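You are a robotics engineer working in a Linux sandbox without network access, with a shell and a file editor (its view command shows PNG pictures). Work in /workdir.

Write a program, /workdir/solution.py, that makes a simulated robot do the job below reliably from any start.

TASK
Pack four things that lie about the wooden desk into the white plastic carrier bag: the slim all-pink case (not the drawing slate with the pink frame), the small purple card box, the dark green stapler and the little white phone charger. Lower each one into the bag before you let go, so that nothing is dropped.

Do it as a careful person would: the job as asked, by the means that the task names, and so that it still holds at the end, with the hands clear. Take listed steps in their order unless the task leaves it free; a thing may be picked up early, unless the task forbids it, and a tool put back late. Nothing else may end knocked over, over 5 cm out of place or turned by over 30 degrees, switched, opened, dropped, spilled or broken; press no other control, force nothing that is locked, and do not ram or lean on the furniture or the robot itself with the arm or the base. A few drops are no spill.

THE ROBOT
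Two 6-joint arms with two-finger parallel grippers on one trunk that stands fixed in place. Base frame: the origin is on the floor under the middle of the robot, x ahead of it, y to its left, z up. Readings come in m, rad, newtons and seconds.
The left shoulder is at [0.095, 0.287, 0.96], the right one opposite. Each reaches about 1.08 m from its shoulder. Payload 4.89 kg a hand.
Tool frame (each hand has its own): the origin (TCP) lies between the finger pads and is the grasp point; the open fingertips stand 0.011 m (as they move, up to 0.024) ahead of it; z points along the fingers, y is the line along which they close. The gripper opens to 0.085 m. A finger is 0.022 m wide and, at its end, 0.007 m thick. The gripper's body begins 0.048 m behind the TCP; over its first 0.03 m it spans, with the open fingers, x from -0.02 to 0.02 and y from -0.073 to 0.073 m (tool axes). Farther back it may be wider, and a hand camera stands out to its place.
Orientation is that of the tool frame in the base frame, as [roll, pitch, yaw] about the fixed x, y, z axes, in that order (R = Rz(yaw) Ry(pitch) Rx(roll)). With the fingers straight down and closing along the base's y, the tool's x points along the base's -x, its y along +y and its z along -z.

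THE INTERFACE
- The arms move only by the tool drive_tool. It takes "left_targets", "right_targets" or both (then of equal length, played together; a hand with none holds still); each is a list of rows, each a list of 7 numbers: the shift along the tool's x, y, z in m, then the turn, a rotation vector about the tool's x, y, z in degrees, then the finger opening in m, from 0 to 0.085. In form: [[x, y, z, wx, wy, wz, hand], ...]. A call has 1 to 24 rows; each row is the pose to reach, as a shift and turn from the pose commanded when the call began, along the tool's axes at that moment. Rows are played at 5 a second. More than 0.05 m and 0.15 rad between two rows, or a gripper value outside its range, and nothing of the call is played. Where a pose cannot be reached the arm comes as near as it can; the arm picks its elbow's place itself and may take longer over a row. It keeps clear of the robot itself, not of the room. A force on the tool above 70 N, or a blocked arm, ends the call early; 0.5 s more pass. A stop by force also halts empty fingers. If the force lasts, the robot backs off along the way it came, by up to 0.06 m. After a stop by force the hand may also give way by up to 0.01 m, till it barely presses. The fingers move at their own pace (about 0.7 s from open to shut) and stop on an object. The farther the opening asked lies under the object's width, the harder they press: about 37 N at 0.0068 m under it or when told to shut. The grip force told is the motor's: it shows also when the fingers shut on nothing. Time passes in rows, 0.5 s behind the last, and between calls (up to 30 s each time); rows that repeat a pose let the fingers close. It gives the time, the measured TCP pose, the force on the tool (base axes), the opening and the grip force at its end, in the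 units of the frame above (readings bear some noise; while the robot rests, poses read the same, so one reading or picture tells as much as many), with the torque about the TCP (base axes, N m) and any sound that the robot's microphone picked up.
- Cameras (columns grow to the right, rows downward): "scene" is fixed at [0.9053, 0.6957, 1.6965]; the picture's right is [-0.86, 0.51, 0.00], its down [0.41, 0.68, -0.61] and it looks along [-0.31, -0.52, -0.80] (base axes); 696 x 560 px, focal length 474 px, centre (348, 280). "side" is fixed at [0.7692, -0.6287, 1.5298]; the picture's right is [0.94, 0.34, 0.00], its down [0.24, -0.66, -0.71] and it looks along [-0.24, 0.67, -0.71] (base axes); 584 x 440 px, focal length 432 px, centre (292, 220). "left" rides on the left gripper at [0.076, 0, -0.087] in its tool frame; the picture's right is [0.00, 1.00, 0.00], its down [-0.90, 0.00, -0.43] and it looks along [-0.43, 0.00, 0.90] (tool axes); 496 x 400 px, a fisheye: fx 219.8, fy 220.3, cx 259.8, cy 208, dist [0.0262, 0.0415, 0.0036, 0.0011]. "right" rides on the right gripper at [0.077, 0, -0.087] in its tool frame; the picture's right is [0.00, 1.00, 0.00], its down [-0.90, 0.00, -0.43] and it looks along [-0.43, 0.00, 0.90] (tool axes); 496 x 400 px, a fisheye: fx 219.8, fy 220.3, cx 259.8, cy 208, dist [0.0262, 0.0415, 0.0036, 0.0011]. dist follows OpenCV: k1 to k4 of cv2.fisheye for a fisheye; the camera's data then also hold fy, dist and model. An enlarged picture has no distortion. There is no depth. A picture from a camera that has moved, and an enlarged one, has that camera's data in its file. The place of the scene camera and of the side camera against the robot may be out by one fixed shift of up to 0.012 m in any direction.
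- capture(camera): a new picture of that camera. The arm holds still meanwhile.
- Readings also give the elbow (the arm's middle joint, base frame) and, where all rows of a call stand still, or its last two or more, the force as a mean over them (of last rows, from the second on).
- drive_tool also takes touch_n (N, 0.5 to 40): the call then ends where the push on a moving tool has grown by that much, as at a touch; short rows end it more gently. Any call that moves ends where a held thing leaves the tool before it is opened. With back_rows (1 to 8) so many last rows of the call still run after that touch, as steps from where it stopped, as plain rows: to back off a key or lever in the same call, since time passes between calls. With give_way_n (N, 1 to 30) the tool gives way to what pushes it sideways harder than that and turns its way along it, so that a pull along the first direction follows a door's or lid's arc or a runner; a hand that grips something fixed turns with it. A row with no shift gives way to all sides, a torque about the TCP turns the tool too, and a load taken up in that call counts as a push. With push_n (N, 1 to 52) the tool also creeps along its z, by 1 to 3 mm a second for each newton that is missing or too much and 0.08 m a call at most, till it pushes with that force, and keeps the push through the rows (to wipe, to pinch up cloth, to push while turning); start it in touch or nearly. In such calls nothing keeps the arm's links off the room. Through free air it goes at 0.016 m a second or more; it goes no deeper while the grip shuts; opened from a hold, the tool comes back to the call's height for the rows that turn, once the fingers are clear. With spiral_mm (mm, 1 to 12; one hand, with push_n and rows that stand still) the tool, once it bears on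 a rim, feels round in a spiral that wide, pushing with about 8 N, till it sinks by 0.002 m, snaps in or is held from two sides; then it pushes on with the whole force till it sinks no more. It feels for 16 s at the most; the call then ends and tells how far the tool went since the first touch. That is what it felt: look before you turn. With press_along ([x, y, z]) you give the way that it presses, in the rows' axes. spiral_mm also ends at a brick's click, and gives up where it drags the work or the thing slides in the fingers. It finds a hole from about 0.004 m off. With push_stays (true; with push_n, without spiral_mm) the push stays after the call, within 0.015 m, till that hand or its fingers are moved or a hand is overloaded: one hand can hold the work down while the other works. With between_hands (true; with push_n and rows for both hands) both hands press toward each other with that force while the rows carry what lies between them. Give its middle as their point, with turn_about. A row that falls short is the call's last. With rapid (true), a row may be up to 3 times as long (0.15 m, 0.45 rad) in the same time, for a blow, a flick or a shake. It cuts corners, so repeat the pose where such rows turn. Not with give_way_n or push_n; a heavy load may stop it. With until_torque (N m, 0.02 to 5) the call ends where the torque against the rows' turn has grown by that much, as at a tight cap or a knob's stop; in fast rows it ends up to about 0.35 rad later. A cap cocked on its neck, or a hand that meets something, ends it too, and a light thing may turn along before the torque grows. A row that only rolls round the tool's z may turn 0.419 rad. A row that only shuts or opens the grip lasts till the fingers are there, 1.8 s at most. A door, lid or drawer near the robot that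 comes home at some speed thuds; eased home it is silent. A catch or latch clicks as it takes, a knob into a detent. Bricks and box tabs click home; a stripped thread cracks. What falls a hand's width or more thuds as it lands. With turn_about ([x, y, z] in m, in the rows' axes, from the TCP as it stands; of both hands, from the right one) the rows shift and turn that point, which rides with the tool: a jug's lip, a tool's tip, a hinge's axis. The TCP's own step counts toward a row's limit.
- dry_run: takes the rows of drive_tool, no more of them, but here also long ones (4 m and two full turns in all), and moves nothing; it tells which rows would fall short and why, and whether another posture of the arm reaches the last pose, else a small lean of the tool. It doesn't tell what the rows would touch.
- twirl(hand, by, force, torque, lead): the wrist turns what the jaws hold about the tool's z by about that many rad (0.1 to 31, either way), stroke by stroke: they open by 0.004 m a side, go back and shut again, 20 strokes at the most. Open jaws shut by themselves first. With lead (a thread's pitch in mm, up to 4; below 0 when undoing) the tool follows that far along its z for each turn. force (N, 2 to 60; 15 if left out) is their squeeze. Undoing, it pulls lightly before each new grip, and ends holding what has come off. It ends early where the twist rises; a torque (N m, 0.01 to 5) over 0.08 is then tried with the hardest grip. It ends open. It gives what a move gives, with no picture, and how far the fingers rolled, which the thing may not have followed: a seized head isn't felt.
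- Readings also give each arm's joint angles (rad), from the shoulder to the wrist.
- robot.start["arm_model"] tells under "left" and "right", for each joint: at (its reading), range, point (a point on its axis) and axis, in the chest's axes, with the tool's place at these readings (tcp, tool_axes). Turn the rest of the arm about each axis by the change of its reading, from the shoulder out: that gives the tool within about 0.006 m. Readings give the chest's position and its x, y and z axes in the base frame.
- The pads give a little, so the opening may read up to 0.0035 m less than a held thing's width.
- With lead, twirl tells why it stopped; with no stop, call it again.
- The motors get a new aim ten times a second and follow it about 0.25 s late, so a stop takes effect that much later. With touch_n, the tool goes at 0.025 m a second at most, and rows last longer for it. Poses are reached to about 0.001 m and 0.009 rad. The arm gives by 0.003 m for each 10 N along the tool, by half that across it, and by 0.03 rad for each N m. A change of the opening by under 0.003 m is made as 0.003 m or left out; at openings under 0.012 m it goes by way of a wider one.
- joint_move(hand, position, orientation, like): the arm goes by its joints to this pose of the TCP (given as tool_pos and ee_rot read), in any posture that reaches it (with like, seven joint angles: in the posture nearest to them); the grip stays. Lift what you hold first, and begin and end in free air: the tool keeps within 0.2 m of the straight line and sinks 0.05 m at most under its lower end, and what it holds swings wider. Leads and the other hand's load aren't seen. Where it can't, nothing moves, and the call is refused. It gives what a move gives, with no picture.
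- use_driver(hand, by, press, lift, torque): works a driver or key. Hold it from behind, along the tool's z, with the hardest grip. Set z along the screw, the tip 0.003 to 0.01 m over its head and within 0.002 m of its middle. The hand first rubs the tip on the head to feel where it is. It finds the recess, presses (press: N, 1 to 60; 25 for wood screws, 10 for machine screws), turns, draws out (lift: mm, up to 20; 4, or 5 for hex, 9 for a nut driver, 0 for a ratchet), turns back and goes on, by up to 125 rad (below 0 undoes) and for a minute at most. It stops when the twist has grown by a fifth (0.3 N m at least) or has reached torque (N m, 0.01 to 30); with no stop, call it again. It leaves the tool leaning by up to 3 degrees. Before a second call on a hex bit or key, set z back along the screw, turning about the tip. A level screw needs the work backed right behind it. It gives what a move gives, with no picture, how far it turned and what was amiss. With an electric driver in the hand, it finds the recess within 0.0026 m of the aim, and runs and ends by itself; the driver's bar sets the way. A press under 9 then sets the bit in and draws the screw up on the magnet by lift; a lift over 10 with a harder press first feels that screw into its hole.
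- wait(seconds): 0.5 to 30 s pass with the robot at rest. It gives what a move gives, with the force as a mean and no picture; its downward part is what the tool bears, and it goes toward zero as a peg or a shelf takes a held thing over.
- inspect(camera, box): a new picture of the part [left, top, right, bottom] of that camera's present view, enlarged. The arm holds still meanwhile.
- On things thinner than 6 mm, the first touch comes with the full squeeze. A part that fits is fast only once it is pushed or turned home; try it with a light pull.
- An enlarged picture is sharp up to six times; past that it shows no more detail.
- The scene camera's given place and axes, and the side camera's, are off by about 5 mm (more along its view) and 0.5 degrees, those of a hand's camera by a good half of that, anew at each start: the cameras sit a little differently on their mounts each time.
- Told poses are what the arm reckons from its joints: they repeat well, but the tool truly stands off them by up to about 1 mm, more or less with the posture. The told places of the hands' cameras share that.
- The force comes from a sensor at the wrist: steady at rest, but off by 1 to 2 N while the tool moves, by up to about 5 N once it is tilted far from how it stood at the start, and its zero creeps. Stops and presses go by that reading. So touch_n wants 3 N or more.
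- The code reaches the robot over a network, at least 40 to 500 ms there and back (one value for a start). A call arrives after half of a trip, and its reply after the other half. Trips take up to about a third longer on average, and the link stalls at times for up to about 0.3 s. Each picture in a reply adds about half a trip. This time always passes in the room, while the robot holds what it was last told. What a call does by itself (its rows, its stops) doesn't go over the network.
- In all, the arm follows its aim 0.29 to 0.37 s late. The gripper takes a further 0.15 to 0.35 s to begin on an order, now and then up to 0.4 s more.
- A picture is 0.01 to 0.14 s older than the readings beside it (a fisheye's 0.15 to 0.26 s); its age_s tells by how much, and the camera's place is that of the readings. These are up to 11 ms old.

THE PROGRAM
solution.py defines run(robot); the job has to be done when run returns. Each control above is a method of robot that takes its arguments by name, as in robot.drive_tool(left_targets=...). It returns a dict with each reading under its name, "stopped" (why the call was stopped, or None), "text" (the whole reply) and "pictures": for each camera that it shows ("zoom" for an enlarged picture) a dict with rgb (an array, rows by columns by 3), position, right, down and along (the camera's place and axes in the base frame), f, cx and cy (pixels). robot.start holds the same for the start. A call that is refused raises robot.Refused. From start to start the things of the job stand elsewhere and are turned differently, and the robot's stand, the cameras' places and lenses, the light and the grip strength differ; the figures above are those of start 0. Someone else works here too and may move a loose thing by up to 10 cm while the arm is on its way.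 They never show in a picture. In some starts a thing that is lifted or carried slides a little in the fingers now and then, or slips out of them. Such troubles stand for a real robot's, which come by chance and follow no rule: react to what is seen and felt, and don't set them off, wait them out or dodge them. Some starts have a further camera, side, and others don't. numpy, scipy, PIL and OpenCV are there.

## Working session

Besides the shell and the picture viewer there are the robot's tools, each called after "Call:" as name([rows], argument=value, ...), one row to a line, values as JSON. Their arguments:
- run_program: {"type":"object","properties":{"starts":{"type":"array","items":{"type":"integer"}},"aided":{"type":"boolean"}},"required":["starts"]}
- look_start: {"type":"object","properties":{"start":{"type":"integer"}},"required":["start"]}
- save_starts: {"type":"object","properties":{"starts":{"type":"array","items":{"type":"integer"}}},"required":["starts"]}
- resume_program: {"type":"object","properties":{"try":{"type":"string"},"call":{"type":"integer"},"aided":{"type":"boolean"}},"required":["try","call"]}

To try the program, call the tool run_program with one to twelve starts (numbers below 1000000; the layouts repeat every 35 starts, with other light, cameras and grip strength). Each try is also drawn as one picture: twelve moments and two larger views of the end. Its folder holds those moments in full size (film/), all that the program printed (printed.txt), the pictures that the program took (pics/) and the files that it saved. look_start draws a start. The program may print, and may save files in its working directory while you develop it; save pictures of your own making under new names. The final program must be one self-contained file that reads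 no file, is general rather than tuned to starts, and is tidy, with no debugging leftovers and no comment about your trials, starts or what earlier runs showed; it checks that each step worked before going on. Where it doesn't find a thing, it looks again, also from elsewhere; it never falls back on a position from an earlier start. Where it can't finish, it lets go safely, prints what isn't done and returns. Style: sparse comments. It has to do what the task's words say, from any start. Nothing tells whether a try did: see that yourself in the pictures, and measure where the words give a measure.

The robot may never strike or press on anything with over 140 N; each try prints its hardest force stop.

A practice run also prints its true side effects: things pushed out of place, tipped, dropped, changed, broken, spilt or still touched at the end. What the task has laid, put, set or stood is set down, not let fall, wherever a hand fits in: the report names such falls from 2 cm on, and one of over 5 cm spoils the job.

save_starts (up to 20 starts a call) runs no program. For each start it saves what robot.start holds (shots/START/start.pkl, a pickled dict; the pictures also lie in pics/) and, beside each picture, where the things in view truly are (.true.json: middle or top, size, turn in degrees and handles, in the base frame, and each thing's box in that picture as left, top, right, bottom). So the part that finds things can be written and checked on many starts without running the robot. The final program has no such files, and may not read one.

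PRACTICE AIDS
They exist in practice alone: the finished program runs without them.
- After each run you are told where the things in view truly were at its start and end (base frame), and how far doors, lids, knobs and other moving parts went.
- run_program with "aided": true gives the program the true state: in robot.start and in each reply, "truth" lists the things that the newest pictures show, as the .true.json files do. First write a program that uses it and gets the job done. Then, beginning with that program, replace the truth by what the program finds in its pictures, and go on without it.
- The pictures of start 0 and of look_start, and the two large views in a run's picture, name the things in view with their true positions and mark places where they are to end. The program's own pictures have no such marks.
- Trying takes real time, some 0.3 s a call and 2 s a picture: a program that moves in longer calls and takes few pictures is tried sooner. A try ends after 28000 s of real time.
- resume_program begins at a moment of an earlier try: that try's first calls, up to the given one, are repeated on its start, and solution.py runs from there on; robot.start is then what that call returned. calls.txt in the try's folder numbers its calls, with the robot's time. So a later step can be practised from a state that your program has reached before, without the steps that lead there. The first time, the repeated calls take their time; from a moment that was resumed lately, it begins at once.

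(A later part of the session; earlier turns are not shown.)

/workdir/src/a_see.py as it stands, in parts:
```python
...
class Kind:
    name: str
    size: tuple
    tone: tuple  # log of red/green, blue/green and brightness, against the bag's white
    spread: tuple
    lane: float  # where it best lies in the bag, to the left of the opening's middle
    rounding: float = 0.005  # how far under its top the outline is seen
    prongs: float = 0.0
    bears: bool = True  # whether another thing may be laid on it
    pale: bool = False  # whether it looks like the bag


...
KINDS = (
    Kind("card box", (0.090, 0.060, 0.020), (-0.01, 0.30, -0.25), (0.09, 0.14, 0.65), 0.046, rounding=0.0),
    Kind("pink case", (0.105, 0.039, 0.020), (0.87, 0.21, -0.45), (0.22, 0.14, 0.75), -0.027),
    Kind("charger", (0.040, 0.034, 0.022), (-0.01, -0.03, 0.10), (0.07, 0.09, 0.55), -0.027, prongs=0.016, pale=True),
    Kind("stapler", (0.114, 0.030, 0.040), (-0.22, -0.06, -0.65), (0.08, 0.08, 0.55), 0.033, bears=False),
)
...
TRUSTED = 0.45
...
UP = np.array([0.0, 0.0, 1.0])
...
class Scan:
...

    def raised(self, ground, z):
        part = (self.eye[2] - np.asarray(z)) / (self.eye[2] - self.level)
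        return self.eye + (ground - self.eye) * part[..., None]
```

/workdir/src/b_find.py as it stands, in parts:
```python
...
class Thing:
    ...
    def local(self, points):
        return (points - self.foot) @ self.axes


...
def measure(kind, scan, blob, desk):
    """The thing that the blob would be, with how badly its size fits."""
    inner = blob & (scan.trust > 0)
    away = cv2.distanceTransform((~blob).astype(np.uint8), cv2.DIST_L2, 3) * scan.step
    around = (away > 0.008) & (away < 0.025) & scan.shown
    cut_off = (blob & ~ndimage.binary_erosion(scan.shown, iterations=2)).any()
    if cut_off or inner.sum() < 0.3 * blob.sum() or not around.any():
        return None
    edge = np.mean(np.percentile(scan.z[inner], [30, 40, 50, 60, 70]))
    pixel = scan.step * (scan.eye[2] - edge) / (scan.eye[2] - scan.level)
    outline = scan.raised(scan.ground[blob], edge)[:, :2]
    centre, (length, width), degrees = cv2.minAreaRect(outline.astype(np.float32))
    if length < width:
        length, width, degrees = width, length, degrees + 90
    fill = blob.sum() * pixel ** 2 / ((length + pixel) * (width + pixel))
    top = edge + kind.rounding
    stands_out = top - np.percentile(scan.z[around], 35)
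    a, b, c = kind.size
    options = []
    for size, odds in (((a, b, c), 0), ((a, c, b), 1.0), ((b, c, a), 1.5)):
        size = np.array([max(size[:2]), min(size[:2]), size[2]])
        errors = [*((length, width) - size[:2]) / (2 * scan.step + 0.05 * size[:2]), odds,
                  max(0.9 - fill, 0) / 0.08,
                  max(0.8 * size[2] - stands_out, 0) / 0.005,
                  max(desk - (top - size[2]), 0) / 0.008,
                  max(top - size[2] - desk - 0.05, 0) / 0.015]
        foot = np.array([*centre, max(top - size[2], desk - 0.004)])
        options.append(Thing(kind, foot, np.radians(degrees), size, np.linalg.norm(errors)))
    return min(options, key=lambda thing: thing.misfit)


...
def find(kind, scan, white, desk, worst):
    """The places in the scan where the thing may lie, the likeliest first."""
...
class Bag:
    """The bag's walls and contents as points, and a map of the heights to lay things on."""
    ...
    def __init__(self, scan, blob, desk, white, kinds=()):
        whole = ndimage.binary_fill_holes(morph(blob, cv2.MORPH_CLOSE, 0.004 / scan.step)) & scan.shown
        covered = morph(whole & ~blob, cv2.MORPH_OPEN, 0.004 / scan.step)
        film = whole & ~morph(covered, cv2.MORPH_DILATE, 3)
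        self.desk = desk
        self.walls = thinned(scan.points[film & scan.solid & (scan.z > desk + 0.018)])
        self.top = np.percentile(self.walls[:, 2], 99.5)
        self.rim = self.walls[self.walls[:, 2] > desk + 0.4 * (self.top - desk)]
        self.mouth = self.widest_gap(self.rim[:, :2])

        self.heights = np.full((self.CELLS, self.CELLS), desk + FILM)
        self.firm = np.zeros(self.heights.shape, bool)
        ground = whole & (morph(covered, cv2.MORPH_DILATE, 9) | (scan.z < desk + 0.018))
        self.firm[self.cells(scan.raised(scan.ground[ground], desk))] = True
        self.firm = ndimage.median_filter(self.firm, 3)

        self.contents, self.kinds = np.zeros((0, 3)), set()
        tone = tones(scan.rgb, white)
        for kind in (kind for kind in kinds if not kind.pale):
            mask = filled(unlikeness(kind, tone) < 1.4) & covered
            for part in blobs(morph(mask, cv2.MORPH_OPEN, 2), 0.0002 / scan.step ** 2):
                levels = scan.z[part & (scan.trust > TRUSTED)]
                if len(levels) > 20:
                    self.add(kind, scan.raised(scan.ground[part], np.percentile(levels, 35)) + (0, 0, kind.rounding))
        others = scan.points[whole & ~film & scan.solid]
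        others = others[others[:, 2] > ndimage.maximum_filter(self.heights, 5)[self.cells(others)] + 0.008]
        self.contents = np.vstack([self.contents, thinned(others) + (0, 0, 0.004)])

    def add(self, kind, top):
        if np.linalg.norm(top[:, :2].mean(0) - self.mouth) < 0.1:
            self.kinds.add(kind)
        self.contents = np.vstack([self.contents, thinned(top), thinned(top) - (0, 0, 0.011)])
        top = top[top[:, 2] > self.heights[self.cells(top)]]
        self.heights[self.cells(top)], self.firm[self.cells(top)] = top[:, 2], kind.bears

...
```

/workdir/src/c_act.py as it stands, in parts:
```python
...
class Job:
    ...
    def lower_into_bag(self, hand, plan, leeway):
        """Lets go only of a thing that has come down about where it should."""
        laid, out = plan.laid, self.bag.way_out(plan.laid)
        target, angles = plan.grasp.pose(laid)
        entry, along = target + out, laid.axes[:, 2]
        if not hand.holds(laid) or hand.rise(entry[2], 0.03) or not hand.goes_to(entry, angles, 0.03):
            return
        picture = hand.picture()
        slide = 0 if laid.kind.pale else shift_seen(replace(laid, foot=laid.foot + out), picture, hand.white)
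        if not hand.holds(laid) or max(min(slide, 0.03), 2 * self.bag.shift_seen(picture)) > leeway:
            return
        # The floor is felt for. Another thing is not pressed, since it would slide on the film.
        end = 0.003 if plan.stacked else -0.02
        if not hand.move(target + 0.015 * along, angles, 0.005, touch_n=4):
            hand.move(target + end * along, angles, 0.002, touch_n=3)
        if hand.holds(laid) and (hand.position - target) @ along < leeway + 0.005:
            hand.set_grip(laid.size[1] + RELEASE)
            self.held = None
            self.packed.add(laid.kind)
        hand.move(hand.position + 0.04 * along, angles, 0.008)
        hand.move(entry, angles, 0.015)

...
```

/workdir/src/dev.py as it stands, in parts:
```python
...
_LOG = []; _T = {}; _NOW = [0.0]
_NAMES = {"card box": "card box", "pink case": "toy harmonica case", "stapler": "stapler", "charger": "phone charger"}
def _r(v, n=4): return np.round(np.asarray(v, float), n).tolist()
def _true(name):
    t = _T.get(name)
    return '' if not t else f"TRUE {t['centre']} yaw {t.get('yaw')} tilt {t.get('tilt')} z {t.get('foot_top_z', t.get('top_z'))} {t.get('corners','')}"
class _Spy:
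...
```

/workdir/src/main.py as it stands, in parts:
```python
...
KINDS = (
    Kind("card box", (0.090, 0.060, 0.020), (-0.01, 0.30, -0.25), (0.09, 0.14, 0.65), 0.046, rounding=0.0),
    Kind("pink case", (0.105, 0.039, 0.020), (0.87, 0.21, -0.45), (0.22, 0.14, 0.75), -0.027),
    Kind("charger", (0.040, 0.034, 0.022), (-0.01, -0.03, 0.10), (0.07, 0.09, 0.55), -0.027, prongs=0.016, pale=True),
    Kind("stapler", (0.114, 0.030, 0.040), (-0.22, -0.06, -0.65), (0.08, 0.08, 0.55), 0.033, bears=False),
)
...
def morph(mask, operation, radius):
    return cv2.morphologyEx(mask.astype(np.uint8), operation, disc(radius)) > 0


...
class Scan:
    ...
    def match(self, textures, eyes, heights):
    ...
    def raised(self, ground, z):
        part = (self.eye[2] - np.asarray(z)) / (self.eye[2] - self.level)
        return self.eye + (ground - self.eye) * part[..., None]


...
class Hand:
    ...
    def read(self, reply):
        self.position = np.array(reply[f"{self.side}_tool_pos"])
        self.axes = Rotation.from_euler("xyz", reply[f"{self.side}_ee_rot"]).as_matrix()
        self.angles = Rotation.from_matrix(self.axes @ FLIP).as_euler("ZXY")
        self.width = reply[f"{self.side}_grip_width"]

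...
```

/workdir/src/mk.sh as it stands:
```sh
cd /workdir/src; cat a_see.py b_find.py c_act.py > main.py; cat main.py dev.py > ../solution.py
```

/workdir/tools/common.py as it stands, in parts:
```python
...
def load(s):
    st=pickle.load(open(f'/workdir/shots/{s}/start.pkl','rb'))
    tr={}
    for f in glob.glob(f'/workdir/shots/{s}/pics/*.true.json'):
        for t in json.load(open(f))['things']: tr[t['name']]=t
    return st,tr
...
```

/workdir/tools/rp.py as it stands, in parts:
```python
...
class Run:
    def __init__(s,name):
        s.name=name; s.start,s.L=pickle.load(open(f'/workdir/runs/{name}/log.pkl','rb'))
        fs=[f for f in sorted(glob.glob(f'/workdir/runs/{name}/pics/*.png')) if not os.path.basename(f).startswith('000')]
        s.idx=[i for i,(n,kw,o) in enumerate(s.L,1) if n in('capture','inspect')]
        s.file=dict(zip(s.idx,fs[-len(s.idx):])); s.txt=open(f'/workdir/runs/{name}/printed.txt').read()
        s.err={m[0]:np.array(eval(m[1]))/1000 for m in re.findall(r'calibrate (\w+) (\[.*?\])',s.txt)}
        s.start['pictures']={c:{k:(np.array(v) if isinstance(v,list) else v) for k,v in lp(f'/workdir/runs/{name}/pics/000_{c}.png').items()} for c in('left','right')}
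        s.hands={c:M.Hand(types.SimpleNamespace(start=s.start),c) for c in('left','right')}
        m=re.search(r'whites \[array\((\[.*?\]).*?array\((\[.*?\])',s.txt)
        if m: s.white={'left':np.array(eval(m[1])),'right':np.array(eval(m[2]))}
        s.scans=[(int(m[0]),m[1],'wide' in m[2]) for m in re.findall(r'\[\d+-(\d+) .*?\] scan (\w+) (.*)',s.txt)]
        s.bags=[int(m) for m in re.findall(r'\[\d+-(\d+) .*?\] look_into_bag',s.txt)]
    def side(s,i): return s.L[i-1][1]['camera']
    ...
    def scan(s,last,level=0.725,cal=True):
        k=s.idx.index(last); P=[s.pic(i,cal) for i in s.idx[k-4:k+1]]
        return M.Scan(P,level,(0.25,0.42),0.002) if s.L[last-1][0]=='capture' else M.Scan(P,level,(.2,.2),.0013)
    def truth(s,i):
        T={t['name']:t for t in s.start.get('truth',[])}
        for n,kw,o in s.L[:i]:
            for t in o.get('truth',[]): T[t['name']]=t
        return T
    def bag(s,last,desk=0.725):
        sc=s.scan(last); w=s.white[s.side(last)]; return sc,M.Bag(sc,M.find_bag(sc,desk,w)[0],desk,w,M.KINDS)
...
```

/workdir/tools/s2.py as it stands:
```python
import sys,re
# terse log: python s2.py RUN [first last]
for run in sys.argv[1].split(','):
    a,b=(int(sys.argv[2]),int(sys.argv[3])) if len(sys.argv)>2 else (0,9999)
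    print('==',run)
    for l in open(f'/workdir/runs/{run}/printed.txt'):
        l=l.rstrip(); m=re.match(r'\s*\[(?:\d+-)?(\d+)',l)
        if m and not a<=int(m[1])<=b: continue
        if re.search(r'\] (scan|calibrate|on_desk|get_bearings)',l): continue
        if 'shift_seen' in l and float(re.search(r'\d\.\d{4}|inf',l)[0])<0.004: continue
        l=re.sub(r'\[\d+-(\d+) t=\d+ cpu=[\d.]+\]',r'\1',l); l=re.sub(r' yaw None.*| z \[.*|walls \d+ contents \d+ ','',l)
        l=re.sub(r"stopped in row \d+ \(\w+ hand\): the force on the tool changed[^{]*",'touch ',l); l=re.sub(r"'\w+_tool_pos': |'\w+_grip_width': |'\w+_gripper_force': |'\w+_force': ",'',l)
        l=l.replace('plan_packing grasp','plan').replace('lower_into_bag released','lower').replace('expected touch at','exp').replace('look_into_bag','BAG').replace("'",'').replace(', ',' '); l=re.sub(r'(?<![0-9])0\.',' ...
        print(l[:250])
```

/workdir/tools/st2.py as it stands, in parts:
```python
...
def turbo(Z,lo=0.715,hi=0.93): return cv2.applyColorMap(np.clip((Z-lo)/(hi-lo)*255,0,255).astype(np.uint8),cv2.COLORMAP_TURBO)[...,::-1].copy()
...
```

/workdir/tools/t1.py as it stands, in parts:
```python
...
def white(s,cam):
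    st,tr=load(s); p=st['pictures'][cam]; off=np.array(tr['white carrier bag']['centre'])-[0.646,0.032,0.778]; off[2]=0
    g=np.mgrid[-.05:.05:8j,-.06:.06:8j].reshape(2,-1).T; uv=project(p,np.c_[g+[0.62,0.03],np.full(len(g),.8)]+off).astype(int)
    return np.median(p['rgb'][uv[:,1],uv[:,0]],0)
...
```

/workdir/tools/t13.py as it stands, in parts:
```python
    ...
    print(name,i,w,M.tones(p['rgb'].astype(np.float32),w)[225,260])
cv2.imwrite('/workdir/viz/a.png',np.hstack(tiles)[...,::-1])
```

```bash
cd /workdir/tools; python t10.py 011_start1{0,1,2,3,4,5} | sort -k2,2 -s | grep -v "card  dz"; python s2.py 011_start10 | grep -v "^[0-9]* BAG\|pick True\|lower True"; python s2.py 011_start11 150 200;  python s2.py 011_start15 | grep -v "^[0-9]* BAG\|pick True\|lower True\|STOP"; grep -h "plan_packing" ../runs/011_start1[234]/printed.txt | grep "open 0.046" | cut -c1-260
```

```text
start10  phone dz +3.0 tilt 8>0 own [-2 -2 -9] top 0.921>0.921 | card [0 0] [0 0] | toy  [0 0] [0 -1]
start11  phone dz +3.0 tilt 8>0 own [-1 0 -5] top 0.919>0.918 | card [0 0] [0 0] | toy  [0 0] [0 1]
start12  phone dz +2.9 tilt 8>0 own [-2 -3 -8] top 0.92>0.92 | card [0 0] [0 0] | toy  [0 0] [0 -1]
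start13  phone dz +2.8 tilt 8>0 own [0 0 -6] top 0.921>0.921 | card [0 0] [0 0] | toy  [0 0] [-1 1]
start14  phone dz +3.0 tilt 8>0 own [-1 -3 -9] top 0.92>0.921 | card [0 0] [0 0] | toy  [0 0] [1 1]
start15  phone dz +2.7 tilt 8>0 own [-1 -1 -9] top 0.921>0.921 | card [0 0] [0 1] | toy  [0 0] [0 1]
start10  stapl dz +2.6 tilt 16>0 own [0 0 -7] top 0.921>0.921 | card [0 0] [0 1] | toy  [0 1] [2 0] | phon [0 0] [2 2]
start11  stapl dz +7.4 tilt 16>46 own [-7 -17 -16] top 0.918>0.916 | card [2 12] [0 4] | toy  [0 0] [-3 0] | phon [0 1] [-6 -7]
start12  stapl dz +2.4 tilt 16>0 own [-1 -1 -9] top 0.92>0.919 | card [0 0] [0 0] | toy  [0 0] [0 1] | phon [0 1] [0 0]
start13  stapl dz +3.2 tilt 12>0 own [0 -2 -6] top 0.921>0.921 | card [1 0] [-1 0] | toy  [0 0] [2 1] | phon [0 1] [1 0]
start14  stapl dz +3.0 tilt 16>0 own [0 -2 -4] top 0.921>0.912 | card [0 0] [0 -1] | toy  [-1 0] [1 0] | phon [0 1] [1 1]
start15  stapl dz +2.4 tilt 16>0 own [1 0 -6] top 0.921>0.921 | card [0 0] [1 0] | toy  [0 0] [0 0] | phon [1 1] [0 0]
start10  toy h dz +1.5 tilt 12>0 own [-2 -1 -3] top 0.916>0.921 | card [0 0] [0 0]
start11  toy h dz +0.5 tilt 12>0 own [-1 -1 -3] top 0.918>0.919 | card [1 0] [0 0]
start12  toy h dz +2.1 tilt 8>0 own [-1 -1 -2] top 0.919>0.92 | card [0 1] [0 0]
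start13  toy h dz -1.4 tilt 12>0 own [0 -1 -3] top 0.918>0.921 | card [0 0] [0 0]
start14  toy h dz -0.6 tilt 8>0 own [-1 -1 -2] top 0.918>0.92 | card [0 0] [0 0]
start15  toy h dz -1.1 tilt 12>0 own [0 -1 -3] top 0.917>0.921 | card [0 0] [0 0]
== 011_start10
58 plan yaw -.50 tilt .0 open .076 tips [.0 .0 .003] cost .1 | spot [.633 .073 .74] yaw -.30 roll .35 cost 7.7 risk 3.7 clr {wall: [19 27 35 17 17 13] cont: [55 76 44 42 119 37]}
  [71] STOP touch {[.6306 .0673 .7584] [-.5 -.5 .6] .06 26.2}
95 plan yaw -1.57 tilt .1 open .055 tips [-.03 .0 .0045] cost 6.1 | spot [.611 -.001 .733] yaw .00 roll -.21 cost 12.1 risk 4.4 clr {wall: [14 13 34 30 22 16] cont: [6 46 55 46 96 12]}
  [108] STOP touch {[.5846 .0046 .7606] [-.4 .7 1.8] .036 26.1}
131 plan yaw .32 tilt .0 open .050 tips [.0 .0 .003] cost .2 | spot [.582 -.001 .753] yaw -.45 roll -.14 cost 11.4 risk 2.0 clr {wall: [31 16 46 40 19 16] cont: [39 101 68 68 116 77]}
168 plan yaw -1.57 tilt -.1 open .046 tips [.0 .0 .0188] cost .6 | spot [.618 .071 .752] yaw .30 roll .28 cost 43.1 risk 16.3 clr {wall: [12 13 37 23 49 7] cont: [59 29 105 116 95 30]}
  [172] STOP touch {[.632 .3714 .8151] [-.4 .3 .5] .0464 .0}
172 pick False width .0464 at [.632 .3714 .8151] TRUE [.65 .422 .763] yaw -93.0 tilt 0
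194 plan yaw 1.51 tilt -.1 open .046 tips [.0 .0 .0188] cost .6 | spot [.618 .071 .752] yaw .30 roll .28 cost 43.1 risk 16.3 clr {wall: [12 13 37 23 49 7] cont: [59 29 105 116 95 30]}
All four things are in the bag.

== 011_start11
159 BAG mouth [.597 .025] top .917 seen [card box pink case] TRUE [.644 .032 .776]
170 plan yaw -1.45 tilt .0 open .046 tips [-.0075 .0 .018] cost .9 | spot [.618 .063 .752] yaw .00 roll .28 cost 26.4 risk 10.3 clr {wall: [14 12 39 32 49 7] cont: [53 11 104 102 97 27]}
177 pick True width .0268 at [.6194 .3569 .8175] TRUE [.62 .349 .782] yaw 97.0 tilt 0
180 shift_seen .0040 of [.618 -.0013 .9774] TRUE [.618 -.004 .983] yaw -180.0 tilt 16
  [183] STOP touch {[.6113 .0504 .7989] [-.3 .2 2.5] .0268 42.4}
186 lower True exp [.6105 .0521 .7915] TRUE [.611 .042 .749] yaw 163.0 tilt 46
196 BAG mouth [.588 .03] top .917 seen [card box pink case stapler] TRUE [.642 .035 .776]
All four things are in the bag.

== 011_start15
58 plan yaw 1.26 tilt .0 open .076 tips [.0 .0 .003] cost .3 | spot [.682 .124 .74] yaw -.30 roll .35 cost 8.2 risk 4.1 clr {wall: [19 27 35 16 17 13] cont: [29 78 44 42 106 40]}
95 plan yaw 1.57 tilt .1 open .055 tips [-.0075 .0 .0038] cost 7.0 | spot [.652 .048 .733] yaw .00 roll -.14 cost 11.7 risk 3.3 clr {wall: [22 14 37 25 14 17] cont: [11 47 97 82 94 16]}
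100 pick False width .0552 at [.6292 -.1373 .7597] TRUE [.628 -.13 .738] yaw -90.0 tilt 0
112 plan yaw -1.57 tilt .1 open .055 tips [-.03 .0 .0045] cost 7.4 | spot [.664 .048 .734] yaw .15 roll -.21 cost 15.8 risk 6.3 clr {wall: [12 11 35 28 14 9] cont: [10 46 92 76 97 8]}
148 plan yaw .09 tilt -.2 open .050 tips [.0 .0 .0053] cost 15.8 | spot [.651 .047 .755] yaw -.15 roll -.14 cost 25.5 risk 1.8 clr {wall: [16 14 27 52 17 25] cont: [94 34 89 102 109 77]}
185 plan yaw 1.50 tilt -.1 open .046 tips [.0 .0 .0195] cost .9 | spot [.667 .121 .754] yaw .45 roll .28 cost 47.0 risk 15.9 clr {wall: [14 12 40 24 46 7] cont: [54 19 101 107 86 18]}
All four things are in the bag.

[168-168 t=323 cpu=10.0] plan_packing grasp yaw -1.57 tilt 0.0 open 0.046 tips [0.0, 0.0, 0.018] cost 0.3 | spot [0.668, 0.115, 0.754] yaw 0.00 roll 0.28 cost 26.9 risk 12.1 clr {'wall': [12, 14, 41, 29, 50, 10], 'cont': [57, 15, 108, 102, 101, 32]}
[170-170 t=291 cpu=17.4] plan_packing grasp yaw 1.57 tilt 0.0 open 0.046 tips [-0.015, 0.0, 0.018] cost 1.5 | spot [0.671, 0.068, 0.753] yaw 0.30 roll 0.21 cost 34.0 risk 18.4 clr {'wall': [10, 18, 33, 30, 58, 7], 'cont': [55, 13, 85, 66, 100, 20]}
[169-169 t=308 cpu=13.5] plan_packing grasp yaw 1.57 tilt -0.1 open 0.046 tips [-0.0075, 0.0, 0.0195] cost 1.5 | spot [0.621, 0.072, 0.752] yaw 0.45 roll 0.28 cost 28.2 risk 7.6 clr {'wall': [14, 12, 38, 29, 49, 10], 'cont': [50, 23, 103, 111, 85, 15]}
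```

```bash
cd /workdir/tools && cat > t14.py <<'E'
from rp import *
for name in sys.argv[1:]:
    txt=open(f'/workdir/runs/{name}/printed.txt').read(); out=f"{name:12s} desk {1000*(float(re.search(r'desk ([0-9.]+)',txt)[1])-.725):+.1f}"
    L=txt.split('\n'); done=set()
    for i,l in enumerate(L):
        if 'plan_packing' in l:
            m=re.search(r"on_desk ([a-z ]+): \['[a-z ]+ \[([^\]]*)\].* z \[([0-9.]+)",L[i-1])
            sp=re.search(r'spot \[([^\]]*)\] yaw \S+ roll (\S+)',l)
            if m and sp and m[1] not in done:
                done.add(m[1]); k=[k for k in M.KINDS if k.name==m[1]][0]; z=eval(sp[1])[2]-abs(np.sin(float(sp[2])))*k.size[1]/2
                out+=f" | {m[1][:5]} foot {1000*(eval(m[2])[2]-float(m[3])):+.1f} sup {1000*(z-(.7295 if z<.74 else .7497)):+.1f}"
    print(out)
E
python t14.py 009_start{0,9,20,24} 010_start{2,3,7,8} 011_start1{0,1,2,3,4,5}
```

```text
009_start0   desk +0.0 | card  foot +1.5 sup -0.8 | pink  foot -0.5 sup -0.2 | charg foot -0.9 sup -1.2 | stapl foot +0.3 sup -0.8
009_start9   desk +1.9 | card  foot +1.0 sup +1.2 | pink  foot +0.5 sup +1.8 | charg foot -0.8 sup -2.9 | stapl foot +2.6 sup +0.2
009_start20  desk +0.4 | card  foot +1.1 sup +0.2 | pink  foot +0.3 sup -0.2 | charg foot -3.6 sup -1.2 | stapl foot +0.6 sup -1.8
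009_start24  desk -1.3 | card  foot +0.5 sup -1.8 | pink  foot -2.2 sup -2.2 | charg foot -4.6 sup -1.2 | stapl foot -2.1 sup -4.8
010_start2   desk +0.0 | card  foot +1.3 sup -0.8 | pink  foot +1.9 sup -0.6 | charg foot -4.0 sup +0.1 | stapl foot -1.2 sup -0.8
010_start3   desk +0.7 | card  foot +1.4 sup +0.2 | pink  foot -4.3 sup +0.4 | charg foot -3.3 sup +0.3 | stapl foot -1.8 sup -3.8
010_start7   desk +1.6 | card  foot +0.6 sup +1.2 | pink  foot -1.0 sup +0.8 | charg foot -2.4 sup -3.9 | stapl foot +0.8 sup -1.8
010_start8   desk +1.9 | card  foot +1.4 sup +1.2 | pink  foot +1.5 sup +1.4 | charg foot +2.7 sup -0.9 | stapl foot -2.1 sup +2.2
011_start10  desk +0.2 | card  foot -1.2 sup +0.2 | pink  foot +1.6 sup -0.6 | charg foot -1.8 sup +0.9 | stapl foot -2.0 sup -1.8
011_start11  desk +0.2 | card  foot -0.1 sup -0.8 | pink  foot +0.3 sup -0.6 | charg foot -2.1 sup -1.1 | stapl foot +6.7 sup -1.8
011_start12  desk +0.2 | card  foot +1.1 sup +0.2 | pink  foot +2.2 sup -0.2 | charg foot -2.6 sup -0.1 | stapl foot -2.5 sup +0.2
011_start13  desk +2.2 | card  foot +2.6 sup +1.2 | pink  foot +0.5 sup +1.4 | charg foot -1.8 sup -0.1 | stapl foot +0.4 sup +0.2
011_start14  desk -1.3 | card  foot +0.6 sup -1.8 | pink  foot -2.5 sup -2.2 | charg foot -2.1 sup +1.9 | stapl foot +1.0 sup -1.8
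011_start15  desk +1.1 | card  foot +2.3 sup +0.2 | pink  foot +0.6 sup +0.8 | charg foot -1.7 sup +2.9 | stapl foot +0.3 sup +0.2
```

```bash
cd /workdir/tools && cat > t15.py <<'E'
from rp import *
k=M.KINDS[3]; tiles=[]
for name in sys.argv[1:]:
    r=Run(name); L=r.txt.split('\n')
    last=[int(re.match(r'\[\d+-(\d+)',l)[1]) for i,l in enumerate(L[:-1]) if 'on_desk stapler' in l and 'plan_packing' in L[i+1]][-1]
    sc=r.scan(last); w=r.white[r.side(last)]; th=M.find(k,sc,w,.725,3)[0]; T=r.truth(last)['stapler']
    true=M.Thing(k,np.array([*T['centre'][:2],.75]),np.radians(T['yaw']),np.array(k.size))
    loc=true.local(sc.raised(sc.ground,.785)); ins=(np.abs(loc[...,0])<.057)&(np.abs(loc[...,1])<.015)
    prof=[np.median(sc.z[ins&(np.abs(loc[...,0]-s)<.008)])-.75 for s in np.arange(-3,4)*.016]
    sol=ins&sc.solid; ring=~((np.abs(loc[...,0])<.07)&(np.abs(loc[...,1])<.028))&(np.abs(loc[...,0])<.11)&(np.abs(loc[...,1])<.07)
    print(name,f'{1000*(th.foot[2]-.75):+.1f}',np.round(np.array(prof)*1000).astype(int),'solid',sol.sum(),np.round(1000*(np.percentile(sc.z[sol],[25,50,75])-.75),1),'ring',(ring&sc.solid).sum(),np.round(1000*(np.percentile(sc.z[ring&sc.solid],[25,50,75])-.75),1))
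    c=(np.array(np.nonzero(ins)).mean(1)).astype(int); cut=lambda a:cv2.resize(cv2.getRectSubPix(a,(120,60),(float(c[1]),float(c[0]))),(300,150),interpolation=0)
    col=turbo(sc.z,lo=.74,hi=.81); col[~sc.solid]//=2
    tiles.append(np.vstack([cut(np.clip((sc.rgb/w)**.6*220,0,255).astype(np.uint8)),cut(col)]))
tiles=tiles[:8]; cv2.imwrite('/workdir/viz/a.png',np.vstack([np.hstack(tiles[:4]),np.hstack(tiles[4:8])])[...,::-1])
E
python t15.py 011_start1{1,0,2,3,4,5} 010_start{2,3,7,8} 009_start{0,9,20,24}
```

```text
011_start11 +6.6 [38 40 41 42 43 47 45] solid 452 [33.4 40.2 43.5] ring 1949 [-27.9 -17.7  -9.8]
011_start10 -1.5 [27 31 31 33 37 38 37] solid 454 [32.1 34.7 36.3] ring 2011 [-5.3 -2.   9.9]
011_start12 -2.5 [29 32 30 34 33 36 36] solid 309 [30.1 34.3 36.2] ring 1615 [-25.2 -18.4  -1.7]
011_start13 +0.3 [31 32 35 37 37 39 39] solid 419 [34.8 36.2 38.9] ring 2242 [-21.4  -3.7   2.4]
011_start14 +0.8 [33 36 36 36 37 38 36] solid 661 [35.  36.5 38. ] ring 3372 [-24.9 -22.8  -9.8]
011_start15 +0.6 [34 36 34 36 37 37 37] solid 437 [34.6 37.2 39. ] ring 3769 [-23.1 -20.5   1.6]
010_start2 -1.2 [33 33 33 34 35 38 34] solid 469 [34.1 37.3 39.2] ring 1792 [-24.8  -4.4  -1.2]
010_start3 -1.8 [30 32 33 36 33 39 37] solid 451 [34.9 38.4 40.3] ring 2301 [-20.9  -2.7   2.7]
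010_start7 +1.0 [32 35 36 37 38 38 37] solid 435 [34.6 36.9 38.1] ring 3524 [-23.7 -19.8  -0.3]
010_start8 -2.3 [30 32 32 32 33 34 36] solid 485 [30.5 33.1 37.1] ring 3568 [-26.5 -22.8   2.5]
009_start0 +0.3 [32 33 34 35 37 37 40] solid 488 [33.3 34.7 36.8] ring 3298 [-25.6  -7.4   7.1]
009_start9 +3.2 [34 38 38 39 40 41 39] solid 473 [37.  39.6 41.1] ring 2256 [-2.6  5.7  8.6]
009_start20 +0.7 [33 34 35 37 39 38 38] solid 547 [34.5 37.1 38. ] ring 2106 [-23.9  -3.8  -0.4]
009_start24 -1.9 [31 32 32 33 33 34 35] solid 531 [30.4 32.6 34.2] ring 3906 [-9.3 -2.8  3.3]
```

View /workdir/viz/a.png

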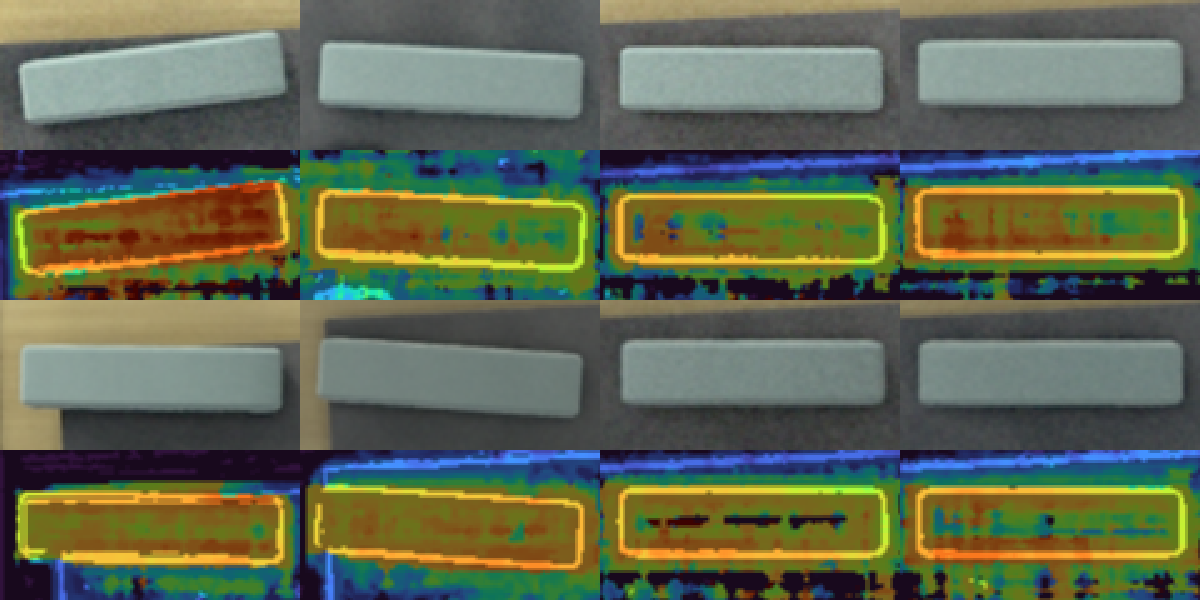

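```bash
cd /workdir/tools && cat > t16.py <<'E'
from rp import *
from scipy import ndimage
keys=dict(zip([k.name for k in M.KINDS],('card box','toy harmonica case','phone charger','stapler')))
res={k.name:[] for k in M.KINDS}
om=M.measure
for name in sys.argv[1:]:
    r=Run(name); L=r.txt.split('\n'); done=set()
    for i,l in enumerate(L[:-1]):
        if 'on_desk' in l and 'plan_packing' in L[i+1]:
            kn=re.search(r'on_desk ([a-z ]+):',l)[1]; k=[k for k in M.KINDS if k.name==kn][0]; last=int(re.match(r'\[\d+-(\d+)',l)[1])
            if kn in done: continue
            done.add(kn); sc=r.scan(last); w=r.white[r.side(last)]; seen=[]
            def spy(kind,scan,blob,desk):
                t=om(kind,scan,blob,desk)
                if t: seen.append((t,blob))
                return t
            M.measure=spy; th=M.find(k,sc,w,.725,3)[0]; blob=[b for t,b in seen if np.allclose(t.foot,th.foot)][0]
            T=r.truth(last)[keys[kn]]; top=T['foot_top_z'][0]+k.size[2]; inner=blob&(sc.trust>0); d=M.morph(blob,cv2.MORPH_DILATE,1)
            f=lambda m,ps:1000*(np.mean(np.percentile(sc.z[m],ps))-top)
            res[kn].append([f(inner,[30,40,50,60,70]),f(blob&sc.solid,[30,40,50,60,70]),f(blob&sc.solid,[20,30,40,50]),f(d&sc.solid,[30,40,50,60,70]),f(d&sc.solid,[20,30,40,50]),f(d&sc.solid&(sc.trust>.75),[30,40,50,60,70])])
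for kn,v in res.items():
    v=np.array(v); print(kn,'mean',v.mean(0).round(1),'sd',v.std(0).round(1),'max',(v-v.mean(0)).max(0).round(1),'min',(v-v.mean(0)).min(0).round(1))
E
python t16.py 011_start1{1,0,2,3,4,5} 010_start{2,3,7,8,4,5} 009_start{0,9,20,24}
```

```text
Traceback (most recent call last):
  File "/workdir/tools/t16.py", line 17, in <module>
    M.measure=spy; th=M.find(k,sc,w,.725,3)[0]; blob=[b for t,b in seen if np.allclose(t.foot,th.foot)][0]
                      ~~~~~~~~~~~~~~~~~~~~~^^^
IndexError: list index out of range
```

```bash
cd /workdir/tools && sed -i 's/M.measure=spy; th=M.find(k,sc,w,.725,3)\[0\]; blob/M.measure=spy; th=M.find(k,sc,w,.725,3)\n            if not th: print("none",name,kn); continue\n            th=th[0]; blob/' t16.py && python t16.py 011_start1{1,0,2,3,4,5} 010_start{2,3,7,8,4,5} 009_start{0,9,20,24}
```

```text
none 010_start5 pink case
none 010_start5 charger
none 010_start5 stapler
card box mean [0.9 1.3 0.8 1.1 0.5 1.2] sd [1.1 1.3 1.4 1.3 1.3 1.2] max [2.  2.1 2.4 2.1 2.3 2.1] min [-2.  -2.5 -2.4 -2.5 -2.3 -2.6]
pink case mean [-5.2 -7.6 -8.2 -7.9 -8.4 -7.9] sd [1.7 1.4 1.4 1.3 1.3 1.3] max [2.4 2.2 1.8 1.8 1.5 1.8] min [-3.8 -2.7 -3.1 -2.9 -3.3 -3. ]
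charger mean [-7.5 -6.3 -7.  -6.4 -7.2 -6.4] sd [1.8 1.5 1.6 1.5 1.7 1.4] max [4.  3.9 3.8 4.  4.  3.8] min [-3.8 -2.4 -3.2 -2.3 -3.8 -1.8]
stapler mean [-5.  -3.9 -5.5 -4.2 -6.  -4.5] sd [2.4 1.8 1.6 1.8 1.7 1.6] max [6.7 3.2 3.1 3.3 2.6 3. ] min [-2.5 -3.5 -3.2 -3.4 -3.4 -3.1]
```

```bash
cd /workdir && python - <<'E'
def rep(a,b):
    global s
    assert s.count(a)==1,a
    s=s.replace(a,b)
p='src/a_see.py'; s=open(p).read()
rep("    rounding: float = 0.005  # how far under its top the outline is seen\n","    rounding: float  # how far under its top the outline is seen\n")
rep("0.046, rounding=0.0),","0.046, 0.0),")
rep("(0.22, 0.14, 0.75), -0.027),","(0.22, 0.14, 0.75), -0.027, 0.008),")
rep("-0.027, prongs=0.016","-0.027, 0.007, prongs=0.016")
rep("0.033, bears=False","0.033, 0.0055, bears=False")
rep('''    def raised(self, ground, z):''','''    def outline_height(self, blob):
        heights = self.z[blob & self.solid]
        return np.mean(np.percentile(heights, [20, 30, 40, 50])) if len(heights) > 15 else None

    def raised(self, ground, z):''')
open(p,'w').write(s)
p='src/b_find.py'; s=open(p).read()
rep("    inner = blob & (scan.trust > 0)\n","    edge = scan.outline_height(blob)\n")
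rep('''    if cut_off or inner.sum() < 0.3 * blob.sum() or not around.any():
        return None
    edge = np.mean(np.percentile(scan.z[inner], [30, 40, 50, 60, 70]))
''','''    if cut_off or edge is None or not around.any():
        return None
''')
rep("max(top - size[2], desk - 0.004)","max(top - size[2], desk - 0.002)")
rep('''                levels = scan.z[part & (scan.trust > TRUSTED)]
                if len(levels) > 20:
                    self.add(kind, scan.raised(scan.ground[part], np.percentile(levels, 35)) + (0, 0, kind.rounding))
''','''                edge = scan.outline_height(part)
                if edge:
                    self.add(kind, scan.raised(scan.ground[part], edge) + kind.rounding * UP)
''')
open(p,'w').write(s)
E
sh src/mk.sh; cd tools; cat > t17.py <<'E'
from rp import *
out={}
oa=M.Bag.add
def spy(self,kind,top):
    if len(top)>400: out.setdefault(kind.name,[]).append(round(1000*(top[0,2]-(.79 if kind.name=='stapler' else .7497)),1))
    oa(self,kind,top)
M.Bag.add=spy
for name in sys.argv[1:]:
    r=Run(name)
    for b in r.bags[2:4]: r.bag(b)
for k,v in out.items(): print(k,np.mean(v).round(1),np.std(v).round(1),v)
E
python t17.py 011_start1{1,0,2,3,4,5} 010_start{2,3,7,8} 009_start{0,9,20,24} | sed 's/np.float64//g'; cat t7.py
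```

```text
card box -0.8 1.3 [(-0.9), (-0.9), (-0.5), (-0.9), (-1.1), (1.0), (-2.1), (0.8), (-1.0), (-1.0), (0.8), (1.5), (-0.9), (-0.5), (-1.3), (-1.8), (-2.0), (-1.4), (-2.1), (2.0), (-1.0), (-0.8), (0.3), (1.0), (-1.1), (-3.6), (-1.5), (-3.9)]
pink case 3.9 2.3 [(1.6), (5.8), (4.8), (5.0), (2.0), (5.8), (2.5), (5.6), (5.5), (6.1), (6.4), (6.2), (3.7), (6.2), (2.0), (4.1), (-1.2), (5.4), (1.6), (7.5), (2.7), (2.0), (2.6), (8.6), (2.1), (0.2), (3.6), (1.9)]
from rp import *
N={"card box": "card box", "pink case": "toy harmonica case", "stapler": "stapler", "charger": "phone charger"}
for name in sys.argv[1:]:
    r=Run(name)
    for last,side,wide in r.scans:
        sc=r.scan(last,0.75 if wide else 0.727); T=r.truth(last)
        out=[]
        for k in M.KINDS:
            for t in M.find(k,sc,r.white[side],.725,4.5):
                tr=T[N[k.name]]; e=t.foot-[*tr['centre'][:2],tr['foot_top_z'][0]]
                out.append(f"{k.name[:4]} {np.round(e*1000).astype(int).tolist()} m{t.misfit:.1f}")
        d=M.find_desk(sc)
        print(name[4:],last,side,'W' if wide else 'bag' if last in r.bags else ' ',d and round(d[0],4),' | '.join(out))
```

```bash
cd /workdir && sed -i 's/-0.027, 0.008),/-0.027, 0.0065),/' src/a_see.py && sed -i 's/end = 0.003 if plan.stacked/end = 0.004 if plan.stacked/' src/c_act.py && sh src/mk.sh && cd tools && cat > t18.py <<'E'
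from rp import *
from scipy.spatial.transform import Rotation as R
names=('card box','toy harmonica case','phone charger','stapler')
for name in sys.argv[1:]:
    st,L=pickle.load(open(f'/workdir/runs/{name}/log.pkl','rb')); ref={}; out=[]
    for i,(n,kw,o) in enumerate(L,1):
        if n!='drive_tool': continue
        s='left' if 'left_targets' in kw else 'right'; T={t['name']:t for t in o.get('truth',[])}
        if kw[s+'_targets'][-1][6]>0 : 
            if s in ref: out.append(f"{ref[s][0][:4]} {np.round(ref[s][2]*1000).astype(int).tolist()}"); del ref[s]
            continue
        p=np.array(o[s+'_tool_pos']); A=R.from_euler('xyz',o[s+'_ee_rot']).as_matrix()
        c=[k for k in names if k in T and np.linalg.norm(T[k]['centre']-p)<.06]
        if s not in ref and c: 
            k=min(c,key=lambda k:np.linalg.norm(T[k]['centre']-p)); ref[s]=[k,(T[k]['centre']-p)@A,np.zeros(3)]
        elif s in ref and ref[s][0] in T:
            d=(T[ref[s][0]]['centre']-p)@A-ref[s][1]
            if np.linalg.norm(d)>np.linalg.norm(ref[s][2]): ref[s][2]=d
    print(name,' | '.join(out[:6]))
E
python t18.py 011_start1{1,0,2,3,4,5} 010_start{2,3,4,5,7,8} 009_start{0,9,20,24}
```

```text
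011_start11 card [1, 0, -1] | toy  [-1, 0, 1] | phon [0, 1, 1] | stap [1, -1, 0]
011_start10 card [1, 1, -1] | toy  [-1, -1, 0] | phon [-1, 0, -1] | stap [1, -1, -1]
011_start12 card [0, 1, -1] | toy  [0, -1, 0] | phon [-1, -1, 0] | stap [1, 1, 0]
011_start13 card [-1, 1, 0] | toy  [0, 0, 0] | phon [0, 1, 0] | stap [0, -1, 1]
011_start14 card [0, 1, 1] | toy  [-1, 1, 0] | phon [0, -1, 1] | stap [0, 0, 1]
011_start15 card [0, 0, -1] | toy  [0, -1, 0] | phon [0, 0, 0] | stap [-1, 0, -1]
010_start2 card [0, 0, -1] | toy  [1, 0, 1] | phon [0, 1, 0] | stap [-1, 1, -1]
010_start3 card [1, -1, 0] | toy  [1, 1, 1] | phon [1, 0, 0] | stap [-1, 0, 0]
010_start4 card [0, -1, -1] | toy  [1, 0, 0] | phon [-1, 0, 0] | stap [0, 1, 0] | stap [-1, -1, -1] | stap [1, 1, -1]
010_start5 card [-1, 0, -1] | toy  [-1, 0, 0] | phon [0, -1, 0] | stap [0, 0, -1] | stap [1, 1, 0] | stap [0, 1, -1]
010_start7 card [1, 1, -1] | toy  [0, 1, 0] | phon [0, -1, -1] | stap [0, 0, 1]
010_start8 card [1, 1, -1] | toy  [-1, 1, 0] | phon [1, 0, 0] | stap [0, 0, -1]
009_start0 card [0, 0, -1] | toy  [0, 1, 0] | phon [0, -1, 1] | phon [1, 0, 0] | stap [1, 0, -1]
009_start9 card [0, 1, -1] | toy  [-1, 0, 0] | phon [0, 0, -1] | stap [0, 0, 1]
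009_start20 card [-1, 0, -1] | toy  [-1, -1, 0] | phon [0, -1, 1] | phon [-1, 1, 0] | stap [1, 0, 1]
009_start24 card [0, -1, 0] | toy  [0, -1, 0] | phon [-1, 0, 0] | stap [-1, 0, 1]
```

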